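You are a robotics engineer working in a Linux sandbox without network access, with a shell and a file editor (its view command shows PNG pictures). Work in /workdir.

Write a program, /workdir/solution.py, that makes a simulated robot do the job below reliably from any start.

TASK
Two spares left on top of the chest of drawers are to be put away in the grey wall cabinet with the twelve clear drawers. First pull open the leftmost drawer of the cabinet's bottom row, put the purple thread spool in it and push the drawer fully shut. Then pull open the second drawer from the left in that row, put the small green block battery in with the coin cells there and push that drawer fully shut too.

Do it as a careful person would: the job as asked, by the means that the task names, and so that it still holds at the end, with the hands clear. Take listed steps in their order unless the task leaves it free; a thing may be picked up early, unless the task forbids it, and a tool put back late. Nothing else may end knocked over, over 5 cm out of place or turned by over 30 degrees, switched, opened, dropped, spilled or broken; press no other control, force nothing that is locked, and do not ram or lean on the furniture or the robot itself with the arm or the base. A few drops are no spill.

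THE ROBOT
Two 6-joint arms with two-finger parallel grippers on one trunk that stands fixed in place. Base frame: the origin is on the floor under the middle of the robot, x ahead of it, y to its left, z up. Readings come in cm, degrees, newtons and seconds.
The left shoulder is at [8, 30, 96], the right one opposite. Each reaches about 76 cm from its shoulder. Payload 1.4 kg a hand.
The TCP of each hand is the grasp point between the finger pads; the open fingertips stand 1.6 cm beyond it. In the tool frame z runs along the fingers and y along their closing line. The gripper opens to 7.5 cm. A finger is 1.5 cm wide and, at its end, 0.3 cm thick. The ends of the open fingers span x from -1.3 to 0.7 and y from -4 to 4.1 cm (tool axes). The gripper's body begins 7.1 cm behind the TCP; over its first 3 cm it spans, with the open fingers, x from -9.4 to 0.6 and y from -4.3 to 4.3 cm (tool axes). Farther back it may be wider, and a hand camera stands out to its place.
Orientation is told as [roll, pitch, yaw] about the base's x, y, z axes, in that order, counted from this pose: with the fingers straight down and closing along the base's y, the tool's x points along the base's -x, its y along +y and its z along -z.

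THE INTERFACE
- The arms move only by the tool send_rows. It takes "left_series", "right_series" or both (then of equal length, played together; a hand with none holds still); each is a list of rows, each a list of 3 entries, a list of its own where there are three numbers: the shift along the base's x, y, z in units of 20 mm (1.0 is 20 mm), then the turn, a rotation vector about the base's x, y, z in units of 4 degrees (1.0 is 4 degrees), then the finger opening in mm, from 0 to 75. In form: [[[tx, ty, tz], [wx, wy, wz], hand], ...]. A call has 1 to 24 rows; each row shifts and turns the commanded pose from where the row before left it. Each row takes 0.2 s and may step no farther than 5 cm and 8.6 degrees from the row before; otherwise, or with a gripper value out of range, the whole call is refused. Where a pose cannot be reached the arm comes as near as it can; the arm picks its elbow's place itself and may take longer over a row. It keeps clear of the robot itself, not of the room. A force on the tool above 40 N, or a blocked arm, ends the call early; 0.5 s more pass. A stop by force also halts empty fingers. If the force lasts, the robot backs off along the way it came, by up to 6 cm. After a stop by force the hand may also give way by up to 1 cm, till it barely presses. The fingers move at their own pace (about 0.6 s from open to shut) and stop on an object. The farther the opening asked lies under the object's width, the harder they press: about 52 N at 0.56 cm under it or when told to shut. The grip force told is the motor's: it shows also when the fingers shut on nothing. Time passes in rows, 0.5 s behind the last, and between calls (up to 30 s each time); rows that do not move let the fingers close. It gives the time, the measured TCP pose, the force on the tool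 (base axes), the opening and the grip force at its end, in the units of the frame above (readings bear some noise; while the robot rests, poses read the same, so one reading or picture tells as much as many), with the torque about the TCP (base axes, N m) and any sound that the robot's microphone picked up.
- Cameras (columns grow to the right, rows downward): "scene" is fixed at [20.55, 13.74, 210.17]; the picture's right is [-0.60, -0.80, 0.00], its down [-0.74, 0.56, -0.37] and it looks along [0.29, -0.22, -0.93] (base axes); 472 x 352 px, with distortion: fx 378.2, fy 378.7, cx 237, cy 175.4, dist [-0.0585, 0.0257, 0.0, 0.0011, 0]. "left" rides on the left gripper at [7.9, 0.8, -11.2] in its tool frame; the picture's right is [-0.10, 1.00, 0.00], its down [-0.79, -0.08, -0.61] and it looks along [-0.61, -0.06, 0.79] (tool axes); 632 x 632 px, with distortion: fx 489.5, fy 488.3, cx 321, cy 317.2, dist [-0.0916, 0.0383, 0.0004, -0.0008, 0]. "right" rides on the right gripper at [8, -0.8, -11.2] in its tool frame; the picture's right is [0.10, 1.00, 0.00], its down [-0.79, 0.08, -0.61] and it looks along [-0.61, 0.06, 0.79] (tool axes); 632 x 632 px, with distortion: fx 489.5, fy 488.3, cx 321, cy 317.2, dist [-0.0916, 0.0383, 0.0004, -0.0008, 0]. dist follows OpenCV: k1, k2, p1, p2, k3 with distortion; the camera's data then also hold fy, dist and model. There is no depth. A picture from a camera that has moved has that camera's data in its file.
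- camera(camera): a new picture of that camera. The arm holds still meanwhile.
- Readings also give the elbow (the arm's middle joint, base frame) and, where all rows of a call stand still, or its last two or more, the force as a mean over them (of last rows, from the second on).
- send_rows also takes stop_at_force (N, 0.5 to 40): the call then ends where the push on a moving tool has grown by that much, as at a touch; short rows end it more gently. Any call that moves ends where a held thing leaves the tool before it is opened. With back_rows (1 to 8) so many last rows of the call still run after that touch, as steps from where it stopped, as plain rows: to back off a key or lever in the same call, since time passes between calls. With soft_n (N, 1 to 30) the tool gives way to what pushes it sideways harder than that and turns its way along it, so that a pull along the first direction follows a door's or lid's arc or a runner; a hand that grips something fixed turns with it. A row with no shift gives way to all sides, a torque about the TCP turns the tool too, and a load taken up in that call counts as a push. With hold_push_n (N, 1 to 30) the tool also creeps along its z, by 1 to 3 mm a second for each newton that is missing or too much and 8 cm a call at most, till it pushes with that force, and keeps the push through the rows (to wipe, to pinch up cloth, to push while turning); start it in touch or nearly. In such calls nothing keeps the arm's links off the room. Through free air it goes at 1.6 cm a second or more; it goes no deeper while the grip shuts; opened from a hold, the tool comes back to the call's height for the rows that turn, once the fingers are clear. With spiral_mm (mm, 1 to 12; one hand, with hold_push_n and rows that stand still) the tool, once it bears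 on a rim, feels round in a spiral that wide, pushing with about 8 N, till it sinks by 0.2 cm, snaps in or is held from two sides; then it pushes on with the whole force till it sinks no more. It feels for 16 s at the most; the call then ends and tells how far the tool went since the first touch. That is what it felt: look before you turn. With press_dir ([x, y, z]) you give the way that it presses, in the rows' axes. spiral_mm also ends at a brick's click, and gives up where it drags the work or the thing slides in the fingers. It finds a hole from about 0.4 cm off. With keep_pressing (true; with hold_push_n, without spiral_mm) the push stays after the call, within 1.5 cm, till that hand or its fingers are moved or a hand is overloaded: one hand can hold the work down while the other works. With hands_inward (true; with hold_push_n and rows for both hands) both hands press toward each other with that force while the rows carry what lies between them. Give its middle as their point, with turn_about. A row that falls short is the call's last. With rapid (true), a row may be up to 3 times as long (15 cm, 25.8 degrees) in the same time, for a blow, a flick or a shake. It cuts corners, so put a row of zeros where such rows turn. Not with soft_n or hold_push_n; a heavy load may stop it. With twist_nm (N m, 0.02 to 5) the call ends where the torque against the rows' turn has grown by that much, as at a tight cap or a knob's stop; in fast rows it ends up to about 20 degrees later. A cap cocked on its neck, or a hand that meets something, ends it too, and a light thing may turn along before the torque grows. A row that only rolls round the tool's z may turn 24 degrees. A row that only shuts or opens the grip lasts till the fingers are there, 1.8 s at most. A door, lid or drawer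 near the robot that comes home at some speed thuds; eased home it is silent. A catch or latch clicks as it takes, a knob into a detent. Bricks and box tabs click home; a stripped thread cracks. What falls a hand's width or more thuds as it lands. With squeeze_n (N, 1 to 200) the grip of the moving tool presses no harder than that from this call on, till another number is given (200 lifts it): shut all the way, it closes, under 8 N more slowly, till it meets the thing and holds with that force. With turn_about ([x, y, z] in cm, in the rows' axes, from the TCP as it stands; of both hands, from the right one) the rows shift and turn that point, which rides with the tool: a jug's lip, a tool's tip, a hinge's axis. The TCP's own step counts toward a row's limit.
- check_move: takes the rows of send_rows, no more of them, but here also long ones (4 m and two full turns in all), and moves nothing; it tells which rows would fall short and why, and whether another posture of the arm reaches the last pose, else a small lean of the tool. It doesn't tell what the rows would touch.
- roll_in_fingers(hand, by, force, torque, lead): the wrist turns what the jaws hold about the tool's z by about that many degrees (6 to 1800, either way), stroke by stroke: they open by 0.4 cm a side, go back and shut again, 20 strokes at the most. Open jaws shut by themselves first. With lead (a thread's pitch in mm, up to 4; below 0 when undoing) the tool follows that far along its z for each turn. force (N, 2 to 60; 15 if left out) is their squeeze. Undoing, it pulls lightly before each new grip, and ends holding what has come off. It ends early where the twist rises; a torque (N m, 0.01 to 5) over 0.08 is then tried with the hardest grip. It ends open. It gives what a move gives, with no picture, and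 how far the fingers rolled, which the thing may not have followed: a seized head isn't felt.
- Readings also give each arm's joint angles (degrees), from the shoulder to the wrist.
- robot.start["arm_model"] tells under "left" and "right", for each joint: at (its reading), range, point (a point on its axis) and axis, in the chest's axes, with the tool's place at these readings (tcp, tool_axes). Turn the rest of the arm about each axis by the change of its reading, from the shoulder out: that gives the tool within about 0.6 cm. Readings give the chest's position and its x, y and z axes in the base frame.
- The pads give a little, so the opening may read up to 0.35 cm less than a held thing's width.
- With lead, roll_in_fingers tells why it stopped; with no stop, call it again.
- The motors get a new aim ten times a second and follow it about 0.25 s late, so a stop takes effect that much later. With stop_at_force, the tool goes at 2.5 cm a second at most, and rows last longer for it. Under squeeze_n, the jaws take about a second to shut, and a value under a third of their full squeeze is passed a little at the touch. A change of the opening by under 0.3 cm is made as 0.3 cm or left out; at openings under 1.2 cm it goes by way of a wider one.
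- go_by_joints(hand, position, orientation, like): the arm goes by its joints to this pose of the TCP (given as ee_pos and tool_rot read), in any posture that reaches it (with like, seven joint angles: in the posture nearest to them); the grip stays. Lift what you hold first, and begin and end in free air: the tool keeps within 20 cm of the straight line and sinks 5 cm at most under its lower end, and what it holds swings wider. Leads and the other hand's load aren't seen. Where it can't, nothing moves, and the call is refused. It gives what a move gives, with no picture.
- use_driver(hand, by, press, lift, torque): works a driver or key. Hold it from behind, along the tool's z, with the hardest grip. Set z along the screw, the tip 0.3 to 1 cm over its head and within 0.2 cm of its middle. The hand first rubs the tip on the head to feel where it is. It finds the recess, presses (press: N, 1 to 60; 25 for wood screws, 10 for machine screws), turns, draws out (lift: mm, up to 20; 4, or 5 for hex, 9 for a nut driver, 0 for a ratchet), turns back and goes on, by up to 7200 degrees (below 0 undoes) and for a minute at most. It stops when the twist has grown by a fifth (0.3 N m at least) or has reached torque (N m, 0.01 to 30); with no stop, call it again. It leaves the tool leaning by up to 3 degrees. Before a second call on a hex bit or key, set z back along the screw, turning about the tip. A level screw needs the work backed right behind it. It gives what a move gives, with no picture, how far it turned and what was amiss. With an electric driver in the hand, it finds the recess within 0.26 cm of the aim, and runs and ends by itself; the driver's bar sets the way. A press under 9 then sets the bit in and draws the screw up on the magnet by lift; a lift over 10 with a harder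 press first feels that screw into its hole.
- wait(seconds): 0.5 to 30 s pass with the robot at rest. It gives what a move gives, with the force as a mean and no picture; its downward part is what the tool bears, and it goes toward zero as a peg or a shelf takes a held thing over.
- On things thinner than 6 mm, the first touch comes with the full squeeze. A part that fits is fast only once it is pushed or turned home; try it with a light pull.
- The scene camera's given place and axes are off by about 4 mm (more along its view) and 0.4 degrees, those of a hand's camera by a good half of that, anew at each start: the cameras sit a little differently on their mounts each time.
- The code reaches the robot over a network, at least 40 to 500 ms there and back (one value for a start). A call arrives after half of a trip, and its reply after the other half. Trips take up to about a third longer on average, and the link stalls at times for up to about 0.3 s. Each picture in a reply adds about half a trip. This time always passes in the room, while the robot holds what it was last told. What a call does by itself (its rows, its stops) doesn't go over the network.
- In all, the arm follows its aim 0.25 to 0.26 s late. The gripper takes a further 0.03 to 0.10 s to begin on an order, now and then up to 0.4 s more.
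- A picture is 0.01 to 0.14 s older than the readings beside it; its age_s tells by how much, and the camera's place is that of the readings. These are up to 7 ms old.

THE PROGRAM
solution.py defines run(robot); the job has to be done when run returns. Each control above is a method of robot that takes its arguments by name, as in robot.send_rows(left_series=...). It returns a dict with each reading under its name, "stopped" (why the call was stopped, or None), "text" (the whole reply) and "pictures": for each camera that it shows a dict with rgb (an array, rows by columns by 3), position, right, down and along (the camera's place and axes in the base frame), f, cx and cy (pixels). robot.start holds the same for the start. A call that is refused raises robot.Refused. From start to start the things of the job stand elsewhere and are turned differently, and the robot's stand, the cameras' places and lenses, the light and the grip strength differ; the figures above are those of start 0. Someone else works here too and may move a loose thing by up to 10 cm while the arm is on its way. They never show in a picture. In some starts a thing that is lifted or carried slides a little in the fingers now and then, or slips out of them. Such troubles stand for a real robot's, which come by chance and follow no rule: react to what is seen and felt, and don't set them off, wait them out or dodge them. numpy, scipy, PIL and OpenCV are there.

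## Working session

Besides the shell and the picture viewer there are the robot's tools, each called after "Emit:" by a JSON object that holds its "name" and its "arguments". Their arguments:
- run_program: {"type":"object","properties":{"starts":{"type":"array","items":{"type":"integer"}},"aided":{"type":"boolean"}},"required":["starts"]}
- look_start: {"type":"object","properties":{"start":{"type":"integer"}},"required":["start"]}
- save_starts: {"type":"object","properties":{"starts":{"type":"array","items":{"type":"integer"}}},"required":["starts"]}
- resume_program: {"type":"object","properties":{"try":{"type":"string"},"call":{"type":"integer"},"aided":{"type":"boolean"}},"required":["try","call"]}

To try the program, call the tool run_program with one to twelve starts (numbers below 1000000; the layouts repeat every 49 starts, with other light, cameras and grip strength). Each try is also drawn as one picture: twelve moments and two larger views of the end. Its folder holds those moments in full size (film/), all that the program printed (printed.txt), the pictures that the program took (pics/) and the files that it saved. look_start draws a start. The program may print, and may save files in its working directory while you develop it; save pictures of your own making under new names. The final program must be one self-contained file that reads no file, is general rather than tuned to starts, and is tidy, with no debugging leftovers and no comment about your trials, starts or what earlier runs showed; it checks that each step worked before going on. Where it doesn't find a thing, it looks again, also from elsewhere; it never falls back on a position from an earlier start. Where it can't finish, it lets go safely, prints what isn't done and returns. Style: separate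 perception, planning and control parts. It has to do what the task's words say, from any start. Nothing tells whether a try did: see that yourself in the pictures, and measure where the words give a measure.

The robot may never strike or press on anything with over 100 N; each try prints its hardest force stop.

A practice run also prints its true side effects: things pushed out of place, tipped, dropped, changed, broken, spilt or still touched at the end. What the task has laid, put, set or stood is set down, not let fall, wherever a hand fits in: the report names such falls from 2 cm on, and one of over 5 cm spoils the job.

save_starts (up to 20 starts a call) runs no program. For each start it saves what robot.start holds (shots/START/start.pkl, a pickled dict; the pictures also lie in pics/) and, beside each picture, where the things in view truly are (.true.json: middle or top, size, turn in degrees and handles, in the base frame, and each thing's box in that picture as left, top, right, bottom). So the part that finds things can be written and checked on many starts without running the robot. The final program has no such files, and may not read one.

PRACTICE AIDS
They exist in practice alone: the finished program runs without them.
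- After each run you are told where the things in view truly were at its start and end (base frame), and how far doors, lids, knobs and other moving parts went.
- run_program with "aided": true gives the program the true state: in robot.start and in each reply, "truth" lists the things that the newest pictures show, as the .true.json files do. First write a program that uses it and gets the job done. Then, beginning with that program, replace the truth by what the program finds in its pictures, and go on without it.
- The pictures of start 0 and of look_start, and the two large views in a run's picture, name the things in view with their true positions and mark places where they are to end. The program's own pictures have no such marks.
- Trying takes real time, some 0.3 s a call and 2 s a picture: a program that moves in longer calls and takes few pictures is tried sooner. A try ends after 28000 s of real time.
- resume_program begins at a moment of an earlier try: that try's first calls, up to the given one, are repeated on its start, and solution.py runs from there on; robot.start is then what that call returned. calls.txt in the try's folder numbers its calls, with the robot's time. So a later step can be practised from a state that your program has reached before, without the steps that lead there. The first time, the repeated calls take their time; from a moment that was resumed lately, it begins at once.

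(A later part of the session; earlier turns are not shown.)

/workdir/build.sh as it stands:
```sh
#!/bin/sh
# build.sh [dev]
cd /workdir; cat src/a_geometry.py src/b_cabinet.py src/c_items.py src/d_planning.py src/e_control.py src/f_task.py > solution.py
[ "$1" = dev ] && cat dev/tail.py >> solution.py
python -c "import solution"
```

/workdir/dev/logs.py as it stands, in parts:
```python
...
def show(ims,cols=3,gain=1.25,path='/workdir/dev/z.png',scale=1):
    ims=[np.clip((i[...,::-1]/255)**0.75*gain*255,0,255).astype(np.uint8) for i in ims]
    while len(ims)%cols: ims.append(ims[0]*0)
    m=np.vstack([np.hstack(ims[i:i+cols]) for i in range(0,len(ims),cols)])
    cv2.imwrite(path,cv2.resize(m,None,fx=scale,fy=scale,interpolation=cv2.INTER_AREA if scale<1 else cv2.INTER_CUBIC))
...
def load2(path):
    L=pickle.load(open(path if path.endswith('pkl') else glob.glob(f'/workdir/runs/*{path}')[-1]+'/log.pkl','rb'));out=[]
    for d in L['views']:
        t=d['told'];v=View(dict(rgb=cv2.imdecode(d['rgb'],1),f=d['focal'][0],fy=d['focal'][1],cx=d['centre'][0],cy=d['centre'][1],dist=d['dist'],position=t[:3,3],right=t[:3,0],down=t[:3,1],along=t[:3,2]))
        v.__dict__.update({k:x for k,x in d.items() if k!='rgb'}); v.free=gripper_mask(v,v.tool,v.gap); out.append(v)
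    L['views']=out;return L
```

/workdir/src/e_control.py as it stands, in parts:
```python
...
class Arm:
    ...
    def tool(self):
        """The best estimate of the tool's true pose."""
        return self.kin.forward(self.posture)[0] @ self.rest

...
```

```bash
cd /workdir && cat src/e_control.py src/f_task.py dev/tail.py dev/env.py dev/logs.py
```

```text
# ======================================================================================
# Control: one arm
# ======================================================================================

class Trouble(Exception):
    """A step that did not work."""


class Arm:
    """Moves one arm. The motors' readings ("told") differ from the true pose of the tool by
    an offset in each joint and a small rest; both are learnt from pictures of the cabinet."""

    DEAD_BAND = np.array([0.3, 0.38, 0.48, 0.5, 0.42, 0.4])

    def __init__(self, robot, name, calibration):
        self.robot, self.name, self.calibration = robot, name, calibration
        start = robot.start
        chest = pose(start["chest position"], np.array(start["chest axes"]).T)
        self.kin = Kinematics(start["arm_model"][name], chest)
        self.rest, self.mount_error = np.eye(4), np.eye(4)
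        self.note(start)
        self.goal, self.aim, self.bias, self.opening = self.angles, self.angles, np.zeros(6), 7.5

    def note(self, reply):
        read = lambda key: np.array(reply[self.name + "_" + key], float)
        axes = Rotation.from_euler("xyz", read("tool_rot"), degrees=True).as_matrix() @ FINGERS_DOWN
        self.told = pose(read("ee_pos"), axes)
        self.force, self.gap = read("ft_force"), float(read("finger_gap"))
        exact = self.kin.solve(self.told, 0.3, -5)
        self.angles = read("joint angles")[Kinematics.MOVING] if exact is None else exact

    @property
    def offsets(self):
        return self.calibration.offsets(self.name)

    @property
    def tool(self):
        """The best estimate of the tool's true pose."""
        return self.kin.forward(self.posture)[0] @ self.rest

    @property
    def posture(self):
        return self.angles + self.offsets

    def angles_for(self, tool):
        """The readings at which the tool truly has this pose."""
        angles = self.kin.solve(tool @ inverse(self.rest), 0.02, -3)
        if angles is None:
            raise Trouble(f"a pose is out of the {self.name} arm's reach")
        return angles - self.offsets

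    def play(self, aims, hold=0, **options):
        """Leads the motors' aim through joint angles, one a row. Gives the reason of a stop."""
        aims = [np.clip(aim, self.kin.range[:, 0] + 1, self.kin.range[:, 1] - 1) for aim in aims]
        poses = [self.kin.forward(aim)[0] for aim in [self.aim] + aims]
        rows = [[((after[:3, 3] - before[:3, 3]) / 2).tolist(),
                 (turn_of(after[:3, :3] @ before[:3, :3].T) / 4).tolist(), 10 * self.opening]
                for before, after in zip(poses, poses[1:])]
        rows += [[[0, 0, 0], [0, 0, 0], 10 * self.opening]] * hold
        for first in range(0, len(rows), 24):
            reply = self.robot.send_rows(**{self.name + "_series": rows[first:first + 24]}, **options)
            self.note(reply)
            if reply["stopped"]:
                self.goal = self.aim = self.angles
                return reply["stopped"]
        self.aim = aims[-1] if aims else self.aim
        return None

    def swing(self, corners, step=3.0, **options):
        """Goes by the joints through readings, `step` cm a row, easing in and out. The aim
        runs ahead of each moving joint by as much as its friction holds it back."""
        corners = [self.goal] + list(corners)
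        fine = np.vstack([np.linspace(a, b, int(2 + np.abs(b - a).max()), endpoint=False)
                          for a, b in zip(corners, corners[1:])] + [corners[-1]])
        poses = [self.kin.forward(q)[0] for q in fine]
        cost = [max(d / step, a / min(7.0, 4 * step)) for d, a in map(apart, poses, poses[1:])]
        along = np.concatenate([[0], np.cumsum(cost)])
        speeds = np.ones(int(np.ceil(along[-1])) + 2)
        speeds[[0, -1]] = 0.5
        marks = np.cumsum(speeds) / speeds.sum() * along[-1]
        lead, aims = self.aim - self.goal, []
        for angles in np.column_stack([np.interp(marks, along, joint) for joint in fine.T]):
            pull = np.clip((angles - self.goal) / self.DEAD_BAND * 2, -1, 1)
            lead = lead + np.abs(pull) * (self.bias + np.sign(pull) * self.DEAD_BAND - lead)
            aims.append(angles + lead)
            self.goal = angles
        return self.play(aims, **options)

    def line(self, *tools, step=1.5, **options):
        """Takes the tool on straight lines through poses."""
        path = [T for a, b in zip((self.tool,) + tools, tools) for T in line_of_poses(a, b, 1.0, 4.0)]
        return self.swing([self.angles_for(T) for T in path], step, **options)

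    def learn_bias(self):
        """After a move through free air: what the joints lack beyond their friction."""
        self.bias = self.bias + 0.4 * np.clip(self.goal - self.angles, -1.5, 1.5)

    def settle(self, tool, tolerance=0.1, tries=4):
        """Works off what the soft joints lack of a pose."""
        self.goal = self.angles_for(tool)
        for _ in range(tries):
            distance, angle = apart(self.tool, tool)
            if distance < tolerance and angle < 0.8:
                break
            lack = self.goal - self.angles
            way = np.sign(lack)
            lead = way * np.maximum(way * (self.aim - self.angles), way * self.bias + 0.8 * self.DEAD_BAND)
            aim = np.where(np.abs(lack) > 0.08, self.goal + np.clip(lead, -3, 3), self.aim)
            self.play(np.linspace(self.aim, aim, 4)[1:])

    def grip(self, opening, rows=4, **options):
        self.opening = opening
        return self.play([], rows, **options)

    def placed(self, view):
        """Gives a picture of this hand the best estimate of its camera's pose."""
        view.mount = inverse(self.mount_error) @ view.told_mount
        view.tool = self.kin.forward(view.angles + self.offsets)[0] @ self.rest
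        view.pose = view.tool @ view.mount
        view.free = gripper_mask(view, view.tool, view.gap)
        return view

    def look(self, picture=None):
        view = View(picture or self.robot.camera(camera=self.name)["pictures"][self.name])
        view.told_mount, view.angles, view.gap = inverse(self.told) @ view.told, self.angles, self.gap
        return self.placed(view)


# ======================================================================================
# Control: the job
# ======================================================================================

class Job:
    def __init__(self, robot):
        self.robot = robot
        self.calibration = Calibration()
        self.layout = Layout(self.calibration)
        self.arms = [Arm(robot, name, self.calibration) for name in ("left", "right")]

    # ---- moving about ----

    def room(self, arm, without=None, load=None):
        other = self.arms[arm is self.arms[0]]
        return FreeRoom(arm.kin, self.layout.solids(without), body_balls(other.kin, other.posture, other.gap),
                        max(arm.gap, arm.opening), load)

    def travel(self, arm, tool, load=None, step=3.0):
        """Takes an arm to a pose by a free way."""
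        arm.rest = np.eye(4)
        corners = self.room(arm, load=load).route(arm.posture, arm.angles_for(tool) + arm.offsets)
        if corners is None:
            raise Trouble(f"the {arm.name} arm has no free way")
        stop = arm.swing([corner - arm.offsets for corner in corners], step)
        if stop:
            raise Trouble(stop)
        arm.learn_bias()

    def park(self, arm):
        self.travel(arm, pose([27, 32 * arm.kin.side, 110], aim(40)))

    def rise(self, arm):
        """From the low start pose: up, with the wrist tilting back from the cabinet."""
        place = arm.tool[:3, 3]
        arm.line(pose(place + [1, 0, 3.5], aim(75)), pose(place + [1, 0, 8.5], aim(62)),
                 pose(place + [-3, 0, 15], aim(52)), step=1.8)
        arm.learn_bias()

    # ---- looking ----

    def sight_cabinet(self, arm, slack=1.0):
        """Corrects the arm's idea of where it is from a picture of the cabinet's front."""
        view = arm.look()
        fit = CabinetFit(view, inverse(self.layout.cabinet) @ view.pose, 1.5 * slack, 0.7 * slack, 1 + slack)
        if not fit.sound():
            return False
        self.calibration.update(arm.name, arm.kin, view, fit)
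        arm.rest = inverse(arm.kin.forward(arm.posture)[0]) @ self.layout.cabinet @ fit.camera @ inverse(view.mount)
        return True

    def find_bearings(self):
        """Finds the cabinet, and with it and the fingers, the errors of the arms and cameras."""
        views = {arm: [arm.look(self.robot.start["pictures"][arm.name])] for arm in self.arms}
        for arm in self.arms:
            self.rise(arm)
            self.travel(arm, pose([28, 24 * arm.kin.side, 118], aim(15, -22 * arm.kin.side)))
            views[arm].append(arm.look())
            error = mount_error(views[arm])
            arm.mount_error = np.eye(4) if error is None else error
        for arm in self.arms:
            view = arm.placed(views[arm][-1])
            fit = find_cabinet(view)
            if fit:
                self.calibration.begin(view.pose[:3, 3] - fit.camera[:3, 3])
                break
        else:
            raise Trouble("the cabinet was not found")

    def survey(self):
        views = []
        for arm in self.arms:
            side = arm.kin.side
            for place, dip, heading in (([-25, -6 + 13 * side, 1], 20, -22), ([-21, -6 + 7 * side, 7], 24, -26)):
                self.travel(arm, pose(apply(self.layout.cabinet, place), aim(dip, heading * side)))
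                self.sight_cabinet(arm, 2.5)
            for y, heading in ((10, -20), (20, -8)):
                self.travel(arm, pose([25, self.layout.middle[1] + 2 + y * side, 110], aim(62, heading * side)))
                views.append((arm, arm.look()))
            self.park(arm)
        views = [arm.placed(view) for arm, view in views]
        for kind in (BatteryBox, SprayBottle):
            foot = find_bystander(views, kind, self.layout.middle)
            if foot is not None:
                self.layout.bystanders[kind] = foot
        for shape in (SPOOL, BATTERY):
            fits = [fit for fit in (self.search(view, shape) for view in views) if fit]
            if fits:
                self.layout.spares[shape] = max(fits, key=lambda fit: fit.score * fit.seen).pose

    def search(self, view, shape):
        def on_top(place):
            local = apply(inverse(self.layout.cabinet), place)
            box = self.layout.bystanders.get(BatteryBox)
            in_box = box is not None and np.all(np.abs(apply(inverse(box), place)[:2]) < BatteryBox.half[:2])
            return -40 < local[0] < 8 and -50 < local[1] < 35 and not in_box
        fit = find_spare(view, shape, TOP_HEIGHT, on_top)
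        return fit if fit and fit.score > 0.55 and fit.seen > 0.8 else None

    # ---- the drawer ----

    def open_drawer(self, arm, column):
        side = arm.kin.side
        at_tab = lambda x, y=0.0: self.layout.drawer(column) @ pose(TAB + [x, y * side, 0], aim(0, -10 * side, 90 * side))
        arm.opening = 3.0
        self.travel(arm, at_tab(-8, 1))
        self.sight_cabinet(arm)
        arm.line(at_tab(-4, 0.5))
        self.sight_cabinet(arm)
        arm.line(at_tab(-1.2), step=0.8)
        arm.settle(at_tab(-1.2), 0.15)
        arm.grip(0.0)
        if not 0.1 < arm.gap < 0.6:
            raise Trouble("the drawer's tab was missed")
        start = arm.tool
        outward = -self.layout.cabinet[:3, 0]
        pulled = lambda: (arm.tool - start)[:3, 3] @ outward
        reach = TRAVEL + 0.5
        arm.line(shifted(start, (reach - 2) * outward), step=0.8)
        for _ in range(6):
            arm.swing([arm.angles_for(shifted(start, reach * outward))], 0.4)
            if pulled() > TRAVEL - 0.1:
                break
            reach += min(TRAVEL + 0.3 - pulled(), 1.0)
        self.layout.travel[column] = min(pulled(), TRAVEL)
        arm.swing([arm.angles_for(shifted(start, self.layout.travel[column] * outward))], 0.5)
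        arm.grip(3.0, 3)
        arm.line(at_tab(-6.5, 0.5))

    def shut_drawer(self, arm, column):
        heading = arm.kin.bearing(self.layout.drawer(column)[:3, 3]) / 2.5
        def at_face(x):
            axes = aim(3, heading)
            return self.layout.drawer(column) @ pose([FACE + x, 0, 7.0] - axes @ [0.5, 0, FINGER_END], axes)
        arm.opening = 0.0
        self.travel(arm, at_face(-5.5))
        self.sight_cabinet(arm)
        arm.line(at_face(-2.2))
        arm.settle(at_face(-2.2), 0.2, 2)
        arm.line(at_face(self.layout.travel[column] - 2.0), step=0.8)
        self.layout.travel[column] = 0.0
        beyond = 0.6
        for _ in range(5):
            arm.line(at_face(beyond), step=0.35, hold=1)
            self.sight_cabinet(arm)
            lacking = (at_face(0.0) - arm.tool)[:3, 3] @ self.layout.cabinet[:3, 0]
            print("shut lacking", lacking, arm.force)
            if lacking < 0.15:
                break
            beyond += min(lacking + 0.3, 1.0)
        arm.line(at_face(-7.0))

    # ---- the spare ----

    def refit(self, arm, shape, guess, slack=1.0):
        fit = SpareFit(arm.look(), shape, guess, [1.5, 1.5, 4, slack, slack, slack], 1.2 * slack)
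        return fit if fit.score > 0.45 else None

    def overlook(self, arm, shape):
        place = self.layout.spares[shape][:3, 3]
        heading = arm.kin.bearing(place)
        arm.opening = 7.5
        self.travel(arm, pose(place + turn([0, 0, heading]) @ [-10, 0, 13], aim(58, heading)))
        fit = self.search(arm.look(), shape)
        if fit is None:
            raise Trouble("not found")
        self.layout.spares[shape] = fit.pose

    def pick(self, arm, shape):
        """Takes the spare. Gives its pose in the tool's frame, or None if it has to be looked for anew."""
        T = self.layout.spares[shape]
        grasp, _ = choose_grasp(self.room(arm, shape), shape, T)
        if grasp is None:
            raise Trouble(f"the {shape.name} can't be reached")
        print("grasp", grasp.dip, grasp.heading, grasp.width, _)
        arm.opening = grasp.width + grasp.PLAY
        self.travel(arm, grasp.tool(T, STAND_OFF))
        for back in (3.0, 0.0, 0.0, 0.0):
            fit = self.refit(arm, shape, T)
            if fit is None or apart(fit.pose, T)[0] > 2.0:
                arm.line(grasp.tool(T, STAND_OFF))
                return None
            T = self.layout.spares[shape] = fit.pose
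            error = grasp.tool(T)[:3, 3] - arm.tool[:3, 3]
            print("  fit", round(fit.score, 2), T[:3, 3], error)
            if abs(error[2]) < 0.13 and np.linalg.norm(error) < 0.3:
                break
            if np.linalg.norm(error) > 1.0:
                arm.line(grasp.tool(T, back), step=1.0)
            if back == 0:
                arm.settle(grasp.tool(T))
        arm.grip(0.0, 5)
        held = inverse(arm.tool) @ T
        arm.line(shifted(arm.tool, UP), grasp.lifted(T), step=0.8)
        del self.layout.spares[shape]
        return self.check_hold(arm, shape, held)

    def check_hold(self, arm, shape, held):
        fit = SpareFit(arm.look(), shape, arm.tool @ held, [8, 8, 8, 0.5, 0.5, 0.5], 0.8)
        now = inverse(arm.tool) @ fit.pose
        print("hold", arm.gap, round(fit.score, 2), now[:3, 3], change_between(held, now))
        return now if fit.score > 0.4 else held

    def put_in(self, arm, shape, column, held, behind):
        plan = lambda: Release(arm.kin, self.layout.drawer(column), shape, held, arm.gap, behind)
        self.travel(arm, plan().way_in()[0], held, 2.0)
        self.sight_cabinet(arm)
        held = self.check_hold(arm, shape, held)
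        arm.line(*plan().way_in()[:2], step=1.0)
        self.sight_cabinet(arm)
        release = plan()
        way = release.way_in()
        print("release", release.fall, release.dip, release.heading)
        arm.settle(way[1], 0.25, 2)
        arm.line(*way[2:], step=0.6)
        self.sight_cabinet(arm)
        print("  lack", change_between(arm.tool, release.tool), arm.force)
        arm.settle(release.tool, 0.2, 2)
        print("  lack", change_between(arm.tool, release.tool), arm.force)
        self.check_hold(arm, shape, held)
        arm.grip(arm.gap + Release.OPENING, 4)
        arm.look()
        arm.line(shifted(arm.tool @ pose([0, 0, -2.0]), 0.7 * UP), shifted(arm.tool @ pose([0, 0, -behind - 7]), 0.7 * UP), step=1.2)
        arm.look()

    def put_away(self, shape, column, behind):
        arm = min(self.arms, key=lambda arm: abs(self.layout.drawer(column)[1, 3] - arm.kin.foot[1]))
        self.open_drawer(arm, column)
        for _ in range(4):
            self.overlook(arm, shape)
            held = self.pick(arm, shape)
            if held is not None:
                break
        self.put_in(arm, shape, column, held, behind)
        self.shut_drawer(arm, column)
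        self.park(arm)


SPOOL, BATTERY = Spool(), Battery()


def run(robot):
    job = Job(robot)
    job.find_bearings()
    job.survey()
    job.put_away(SPOOL, 0, 2.4)
    job.put_away(BATTERY, 1, 6.5)


# ---- development logging ----
import pickle, time
np.set_printoptions(precision=2, suppress=True, linewidth=220)
LOG = dict(views=[], moves=[], truth=[])
_look, _play, _run = Arm.look, Arm.play, run
def _caller():
    import sys
    f = sys._getframe(2); names = []
    while f and len(names) < 4: names.append(f.f_code.co_name); f = f.f_back
    return '<'.join(names)
def look(self, picture=None):
    v = _look(self, picture); v.tag, v.name = _caller(), self.name
    LOG['views'].append(v); v.move = len(LOG['moves']); return v
def play(self, aims, hold=0, **o):
    before = self.angles; r = _play(self, aims, hold, **o)
    LOG['moves'].append(dict(name=self.name, tag=_caller(), aims=np.array(aims), before=before, angles=self.angles, force=self.force, gap=self.gap, stop=r, tool=self.tool))
    return r
Arm.look, Arm.play = look, play
class Spy:
    def __init__(s, r): s.r = r; s.start = r.start; s.Refused = r.Refused; s.truth = {}; s.n = 0; s.t = 0; s.see(r.start)
    def see(s, reply):
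        for t in reply.get('truth') or []: s.truth[t['name']] = t
    def __getattr__(s, k):
        def call(**a):
            reply = getattr(s.r, k)(**a); s.n += 1; s.see(reply); s.t = reply.get('t', s.t); s.text = reply['text']
            if k == 'camera': LOG['truth'].append((s.n, len(LOG['views']), reply.get('truth')))
            if reply.get('stopped') or 'short' in reply['text'] or 'sound' in reply['text'].lower() or 'heard' in reply['text']:
                print('  !! call', s.n, [l for l in reply['text'].split('\n') if not l.startswith(('left_', 'right_', 'chest', 't:'))])
            return reply
        return call
def run(robot):
    global SPY
    SPY = Spy(robot); LOG['start'] = {k: v for k, v in robot.start.items()}
    t0 = time.process_time()
    try: _run(SPY)
    finally:
        print('calls', SPY.n, 'robot time', SPY.t, 'cpu', round(time.process_time() - t0, 1))
        LOG['views'] = [{k: (cv2.imencode('.png', x)[1] if k == 'rgb' else x) for k, x in v.__dict__.items() if k not in ('soft', 'log_grey', 'free')} for v in LOG['views']]
        pickle.dump(LOG, open('log.pkl', 'wb'))
import time,glob,os,sys,json
for f in sorted(glob.glob('/workdir/src/[a-f]*.py'))+['/workdir/dev/logs.py']: exec(compile(open(f).read(),f,'exec'))
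import pickle,numpy as np,cv2
def load(path):
    out=[]
    for t,n,rgb,f,c,d,told,mount,ang,g in pickle.load(open(path,'rb')):
        v=View(dict(rgb=rgb,f=f[0],fy=f[1],cx=c[0],cy=c[1],dist=d,position=told[:3,3],right=told[:3,0],down=told[:3,1],along=told[:3,2]))
        v.tag,v.name,v.mount,v.angles,v.gap=t,n,mount,ang,g
        out.append(v)
    return out
def show(ims,cols=3,gain=1.25,path='/workdir/dev/z.png',scale=1):
    ims=[np.clip((i[...,::-1]/255)**0.75*gain*255,0,255).astype(np.uint8) for i in ims]
    while len(ims)%cols: ims.append(ims[0]*0)
    m=np.vstack([np.hstack(ims[i:i+cols]) for i in range(0,len(ims),cols)])
    cv2.imwrite(path,cv2.resize(m,None,fx=scale,fy=scale,interpolation=cv2.INTER_AREA if scale<1 else cv2.INTER_CUBIC))
def draw(v,shape,T,k=3,size=200):
    c=v.project(T[:3,3]); pts=v.project(apply(T,shape.outline(apply(inverse(T),v.pose[:3,3]))[0]))
    k=600/max(np.ptp(pts,axis=0).max()*1.8,30)
    M=np.array([[-k,0,300+k*c[0]],[0,-k,300+k*c[1]]])
    im=cv2.warpAffine(v.rgb,M,(600,600),flags=cv2.INTER_CUBIC)
    for p in pts: cv2.circle(im,tuple(np.rint(M@[*p,1]).astype(int).tolist()),2,(255,0,0),-1)
    return im
np.set_printoptions(precision=2,suppress=True,linewidth=200)
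def load2(path):
    L=pickle.load(open(path if path.endswith('pkl') else glob.glob(f'/workdir/runs/*{path}')[-1]+'/log.pkl','rb'));out=[]
    for d in L['views']:
        t=d['told'];v=View(dict(rgb=cv2.imdecode(d['rgb'],1),f=d['focal'][0],fy=d['focal'][1],cx=d['centre'][0],cy=d['centre'][1],dist=d['dist'],position=t[:3,3],right=t[:3,0],down=t[:3,1],along=t[:3,2]))
        v.__dict__.update({k:x for k,x in d.items() if k!='rgb'}); v.free=gripper_mask(v,v.tool,v.gap); out.append(v)
    L['views']=out;return L
```

```bash
cd /workdir && ./build.sh dev && echo ok
```

```text
ok
```

Emit:
{"name": "run_program", "arguments": {"starts": [0], "aided": true}}

```text
start 0: the program ran to its end; ended at 266 s after 145 calls; force stops 0; side effects: none; picture: runs/009_start0/film.png
truly, at the start (base frame, cm): bottom left parts cabinet drawer middle [72.3, 1.6, 117.0], slid to 0.0 (shut 0.0, open 12.5); thread spool middle [47.6, 16.8, 88.1], turned -54.0 degrees; bottom second parts cabinet drawer middle [72.3, -8.1, 117.0], slid to 0.0 (shut 0.0, open 12.5); block battery middle [37.7, -6.1, 88.4], turned 68.0 degrees; used battery box middle [45.8, -22.5, 90.0], turned -84.0 degrees; steel parts dish middle [53.8, -43.5, 88.1], turned -90.0 degrees; socket block switch middle [44.5, 55.5, 78.8], slid to 0.0 (shut 0.0, open 1.2); flux remover bottle middle [60.8, 12.0, 97.2], turned -70.0 degrees; top chest drawer middle [51.4, -13.0, 69.1], slid to 0.0 (shut 0.0, open 34.3); measuring jug middle [63.0, 57.0, 82.2], turned 30.0 degrees; water bottle middle [65.8, -5.0, 96.6], turned -90.0 degrees
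truly, at the end (base frame, cm): bottom left parts cabinet drawer middle [72.3, 1.6, 117.0], slid to 0.02 (shut 0.0, open 12.5); thread spool middle [68.7, 0.5, 115.6], turned -155.0 degrees; bottom second parts cabinet drawer middle [72.3, -8.1, 117.0], slid to 0.02 (shut 0.0, open 12.5); block battery middle [75.5, -8.3, 116.0], turned -144.0 degrees; bottom second parts cabinet drawer inside top [72.4, -8.1, 114.2], turned -90.0 degrees; used battery box middle [45.8, -22.5, 90.0], turned -84.0 degrees; steel parts dish middle [53.8, -43.5, 88.1], turned -90.0 degrees; socket block switch middle [44.5, 55.5, 78.8], slid to 0.0 (shut 0.0, open 1.2); flux remover bottle middle [60.8, 12.0, 97.2], turned -70.0 degrees
truly, parts that move: bottom left parts cabinet drawer slides from 0 (shut) to 125 (open) mm: 0 at the start, 0 to 124.8 on the way, 0.2 at the end; bottom second parts cabinet drawer slides from 0 (shut) to 125 (open) mm: 0 at the start, 0 to 124.8 on the way, 0.2 at the end; socket block switch slides from 0 (shut) to 12 (open) mm: 0 at the start, 0 to 0 on the way, 0 at the end; top chest drawer slides from 0 (shut) to 343 (open) mm: 0 at the start, 0 to 0 on the way, 0 at the end; flux remover bottle trigger turns from 0 (shut) to 20 (open) degrees: -0 at the start, -0 to -0 on the way, -0 at the end; middle left parts cabinet drawer slides from 0 (shut) to 125 (open) mm: 0 at the start, 0 to 0 on the way, 0 at the end; middle second parts cabinet drawer slides from 0 (shut) to 125 (open) mm: 0 at the start, 0 to 0 on the way, 0 at the end; top left parts cabinet drawer slides from 0 (shut) to 125 (open) mm: 0 at the start, 0 to 0 on the way, 0 at the end
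grasp 30 -17.795273213695534 2.8066075697316637 0.0
  fit 0.71 [47.74 16.46 87.98] [ 6.15 -1.73 -3.36]
  fit 0.7 [47.8  16.59 88.05] [ 2.63 -0.63 -1.32]
  fit 0.61 [48.14 16.46 88.06] [ 0.35 -0.26  0.  ]
  fit 0.62 [47.99 16.36 88.01] [-0.19 -0.05 -0.13]
hold 2.64 0.79 [ 1.95 -0.04  1.21] [-0.42 -4.19  0.63  0.07 -0.14 -0.43]
hold 2.64 0.78 [ 1.94 -0.04  0.81] [ 0.81 -8.21 -0.95 -0.01 -0.   -0.4 ]
release 3.7235182245379677 17.0 -15.723111587677026
  lack [ 0.2  -0.01  0.25 -0.08 -0.16 -0.22] [-5.3  2.8 -3.8]
  lack [ 0.05  0.09 -0.02 -0.09  0.11  0.12] [ 5.5 -2.   3.2]
hold 2.64 0.0 [ 1.94 -0.04  0.81] [-0.  0. -0.  0.  0.  0.]
  !! call 77 ["left joints allow a turn about the tool's z of: [120.0, -110.0]", 'heard: click']
shut lacking 0.32248018933688544 [-11.2   4.7  -4.8]
shut lacking 0.2768974101215462 [-8.6  1.4  3.8]
shut lacking 0.2719046123866116 [-5.8  0.4  7.8]
shut lacking 0.26553967007240564 [-20.4   5.8  -1.5]
shut lacking 0.18266455409880836 [-17.3   2.8   3.2]
grasp 36 66.00605206087214 1.7597106404676244 1.301698284502362
  fit 0.75 [37.6  -5.82 88.11] [ 2.18  5.49 -4.04]
  fit 0.79 [37.55 -5.55 88.16] [ 1.04  2.48 -1.61]
  fit 0.83 [37.6  -5.48 88.24] [-0.02 -0.04 -0.06]
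hold 1.65 0.88 [2.01 0.09 2.1 ] [ 1.13 -1.16  1.05 -0.06  0.04  0.2 ]
hold 1.65 0.88 [2.03 0.07 2.04] [-0.5   2.19  0.45  0.01 -0.02 -0.06]
release 2.085404545201332 20.0 6.331302419444338
  lack [ 0.09 -0.27  0.58 -0.08  0.1   0.16] [-7.2 -5.  -7.9]
  lack [ 0.07 -0.17 -0.42  0.17 -0.06  0.04] [2.9 1.9 2.2]
hold 1.65 0.11 [2.66 0.09 2.36] [ 0.08  0.81 -0.08  0.63  0.01  0.31]
  !! call 136 ["right joints allow a turn about the tool's z of: [110.0, -110.0]", 'heard: click']
shut lacking 0.2464691673485444 [-12.2  -4.4  -3.8]
shut lacking 0.1997894151902196 [-13.8  -3.1  -1.9]
shut lacking 0.15371187965832825 [-15.4  -3.9   0. ]
shut lacking 0.11697157802885122 [-21.7  -4.7  -3.8]
calls 145 robot time 266.1 cpu 11.9
```

View /workdir/runs/009_start0/film.png

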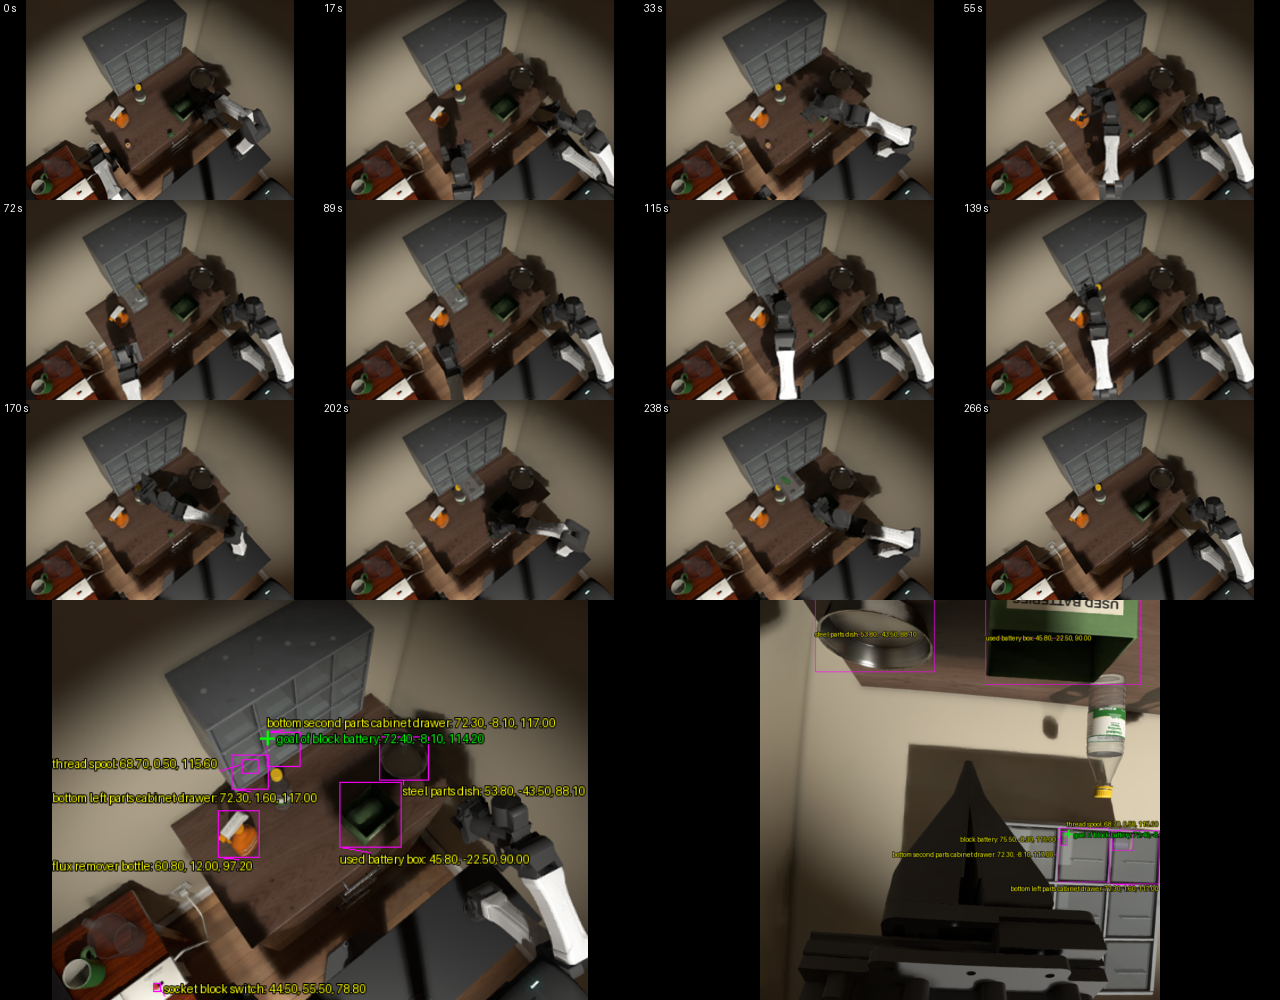

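```bash
cd /workdir && ls runs/009_start0 runs/009_start0/film; cat runs/009_start0/calls.txt | cut -c1-150 | head -150
```

```text
runs/009_start0:
calls.txt
film
film.png
log.pkl
pics
printed.txt
solution.py

runs/009_start0/film:
00_0s.png
01_17s.png
02_33s.png
03_55s.png
04_72s.png
05_89s.png
06_115s.png
07_139s.png
08_170s.png
09_202s.png
10_238s.png
11_266s.png
1 3.2 s send_rows
2 5.9 s send_rows
3 6.2 s camera
4 9.6 s send_rows
5 12.2 s send_rows
6 12.5 s camera
7 17.1 s send_rows
8 17.4 s camera
9 19.6 s send_rows
10 19.9 s camera
11 22.9 s send_rows
12 23.2 s camera
13 25.4 s send_rows
14 25.7 s camera
15 28.1 s send_rows
16 30.6 s send_rows
17 30.9 s camera
18 33.2 s send_rows
19 33.5 s camera
20 36.5 s send_rows
21 36.8 s camera
22 39.0 s send_rows
23 39.3 s camera
24 41.7 s send_rows
25 48.7 s send_rows
26 49.0 s camera
27 51.0 s send_rows
28 51.3 s camera
29 53.5 s send_rows
30 55.4 s send_rows
31 59.4 s send_rows
32 61.8 s send_rows
33 63.4 s send_rows
34 65.0 s send_rows
35 67.0 s send_rows
36 72.4 s send_rows
37 72.7 s camera
38 75.3 s send_rows
39 75.6 s camera
40 78.0 s send_rows
41 78.3 s camera
42 80.3 s send_rows
43 81.7 s send_rows
44 83.1 s send_rows
45 84.5 s send_rows
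46 85.9 s send_rows
47 86.2 s camera
48 87.8 s send_rows
49 89.2 s send_rows
50 89.5 s camera
51 91.1 s send_rows
52 92.5 s send_rows
53 93.9 s send_rows
54 95.3 s send_rows
55 97.5 s send_rows
56 100.1 s send_rows
57 100.4 s camera
58 106.9 s send_rows
59 107.2 s camera
60 107.7 s camera
61 111.7 s send_rows
62 112.0 s camera
63 115.4 s send_rows
64 115.7 s camera
65 117.3 s send_rows
66 118.8 s send_rows
67 119.0 s camera
68 121.0 s send_rows
69 121.3 s camera
70 124.5 s send_rows
71 124.8 s camera
72 127.5 s send_rows
73 127.7 s camera
74 129.8 s send_rows
75 131.2 s send_rows
76 135.6 s send_rows
77 138.6 s send_rows
78 138.9 s camera
79 141.3 s send_rows
80 141.6 s camera
81 144.6 s send_rows
82 144.9 s camera
83 148.4 s send_rows
84 148.7 s camera
85 152.9 s send_rows
86 153.2 s camera
87 156.0 s send_rows
88 160.4 s send_rows
89 164.9 s send_rows
90 165.2 s camera
91 167.2 s send_rows
92 167.5 s camera
93 169.7 s send_rows
94 171.5 s send_rows
95 175.5 s send_rows
96 177.9 s send_rows
97 179.5 s send_rows
98 181.6 s send_rows
99 183.6 s send_rows
100 187.7 s send_rows
101 188.0 s camera
102 190.9 s send_rows
103 191.2 s camera
104 193.6 s send_rows
105 193.9 s camera
106 196.1 s send_rows
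107 197.5 s send_rows
108 198.9 s send_rows
109 200.3 s send_rows
110 201.7 s send_rows
111 202.0 s camera
112 204.2 s send_rows
113 206.8 s send_rows
114 207.1 s camera
115 212.8 s send_rows
116 213.1 s camera
117 213.6 s camera
118 217.8 s send_rows
119 218.1 s camera
120 219.7 s send_rows
121 221.1 s send_rows
122 224.7 s send_rows
123 225.0 s camera
124 226.7 s send_rows
125 228.1 s send_rows
126 228.3 s camera
127 231.2 s send_rows
128 231.5 s camera
129 235.2 s send_rows
130 235.5 s camera
131 238.4 s send_rows
132 238.7 s camera
133 241.0 s send_rows
134 242.4 s send_rows
135 246.8 s send_rows
136 249.8 s send_rows
137 250.1 s camera
138 252.3 s send_rows
139 252.6 s camera
140 255.2 s send_rows
141 255.5 s camera
142 258.8 s send_rows
143 259.0 s camera
144 261.9 s send_rows
145 266.1 s send_rows
```

```bash
cd /workdir && cat > dev/v1.py <<'E'
exec(open('/workdir/dev/env.py').read())
L=load2(sys.argv[1])
for i,v in enumerate(L['views']): 
    if len(sys.argv)<3: print(i,v.name,v.tag,round(v.gap,2),v.tool[:3,3])
if len(sys.argv)>2:
    idx=[int(a) for a in sys.argv[2].split(',')]
    show([L['views'][i].rgb for i in idx],cols=3 if len(idx)!=4 else 2,scale=float(sys.argv[3]) if len(sys.argv)>3 else 0.75)
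E
python dev/v1.py 009_start0
```

```text
0 left find_bearings<run<run<<module> 7.5 [39.25 30.2  88.44]
1 right find_bearings<run<run<<module> 7.5 [ 30.16 -30.18  88.28]
2 left find_bearings<run<run<<module> 7.5 [ 27.83  23.89 118.11]
3 right find_bearings<run<run<<module> 7.5 [ 27.69 -23.78 118.21]
4 left sight_cabinet<survey<run<run 7.5 [ 40.26  12.99 113.8 ]
5 left sight_cabinet<survey<run<run 7.5 [ 43.99   7.51 120.24]
6 left survey<run<run<<module> 7.5 [ 24.94  10.51 109.88]
7 left survey<run<run<<module> 7.5 [ 24.91  20.4  109.96]
8 right sight_cabinet<survey<run<run 7.5 [ 40.11 -12.59 114.1 ]
9 right sight_cabinet<survey<run<run 7.5 [ 44.11  -6.74 120.12]
10 right survey<run<run<<module> 7.5 [ 25.    -9.62 109.74]
11 right survey<run<run<<module> 7.5 [ 24.73 -19.75 110.05]
12 left sight_cabinet<open_drawer<put_away<run 3.0 [ 56.07   2.51 118.65]
13 left sight_cabinet<open_drawer<put_away<run 3.0 [ 60.12   2.08 118.69]
14 left overlook<put_away<run<run 7.5 [ 39.09  19.76 100.58]
15 left refit<pick<put_away<run 5.21 [41.2  18.32 93.93]
16 left refit<pick<put_away<run 5.21 [44.79 17.34 91.99]
17 left refit<pick<put_away<run 5.21 [47.4  16.84 90.65]
18 left refit<pick<put_away<run 5.21 [47.79 16.54 90.72]
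19 left check_hold<pick<put_away<run 2.64 [45.91 17.1  95.22]
20 left sight_cabinet<put_in<put_away<run 2.64 [ 45.06   3.16 128.21]
21 left check_hold<put_in<put_away<run 2.64 [ 44.82   2.88 128.16]
22 left sight_cabinet<put_in<put_away<run 2.64 [ 55.22   1.96 128.09]
23 left sight_cabinet<put_in<put_away<run 2.64 [ 55.52   1.77 122.85]
24 left check_hold<put_in<put_away<run 2.64 [ 55.64   1.56 122.55]
25 left put_in<put_away<run<run 3.53 [ 55.57   1.57 122.59]
26 left put_in<put_away<run<run 3.53 [ 47.     3.96 125.55]
27 left sight_cabinet<shut_drawer<put_away<run 0.0 [ 45.5    1.81 120.8 ]
28 left sight_cabinet<shut_drawer<put_away<run 0.0 [ 63.34   2.18 121.35]
29 left sight_cabinet<shut_drawer<put_away<run 0.0 [ 63.26   2.05 121.44]
30 left sight_cabinet<shut_drawer<put_away<run 0.0 [ 63.25   2.08 121.5 ]
31 left sight_cabinet<shut_drawer<put_away<run 0.0 [ 63.24   2.07 121.51]
32 left sight_cabinet<shut_drawer<put_away<run 0.0 [ 63.29   2.16 121.61]
33 right sight_cabinet<open_drawer<put_away<run 3.02 [ 56.12  -9.07 118.84]
34 right sight_cabinet<open_drawer<put_away<run 3.02 [ 60.18  -8.73 118.96]
35 right overlook<put_away<run<run 7.47 [ 29.81 -12.09 101.1 ]
36 right refit<pick<put_away<run 4.16 [ 35.27 -11.65  94.85]
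37 right refit<pick<put_away<run 4.16 [36.35 -8.37 92.47]
38 right refit<pick<put_away<run 4.16 [37.47 -5.78 91.02]
39 right check_hold<pick<put_away<run 1.65 [36.68 -7.48 95.62]
40 right sight_cabinet<put_in<put_away<run 1.65 [ 44.13  -9.69 127.99]
41 right check_hold<put_in<put_away<run 1.65 [ 44.16  -9.62 127.98]
42 right sight_cabinet<put_in<put_away<run 1.65 [ 57.55  -8.51 128.44]
43 right sight_cabinet<put_in<put_away<run 1.65 [ 58.13  -8.43 121.45]
44 right check_hold<put_in<put_away<run 1.65 [ 57.87  -8.2  121.58]
45 right put_in<put_away<run<run 2.55 [ 57.86  -7.83 121.66]
46 right put_in<put_away<run<run 2.55 [ 45.49  -9.47 126.76]
47 right sight_cabinet<shut_drawer<put_away<run 0.0 [ 45.58  -8.34 121.2 ]
48 right sight_cabinet<shut_drawer<put_away<run 0.0 [ 63.19  -8.6  121.45]
49 right sight_cabinet<shut_drawer<put_away<run 0.0 [ 63.23  -8.62 121.47]
50 right sight_cabinet<shut_drawer<put_away<run 0.0 [ 63.28  -8.63 121.51]
51 right sight_cabinet<shut_drawer<put_away<run 0.0 [ 63.32  -8.63 121.51]
```

```bash
cd /workdir && python dev/v1.py 009_start0 18,19,22,24,25,26,27,28,32 0.7
```

```text
(no output)
```

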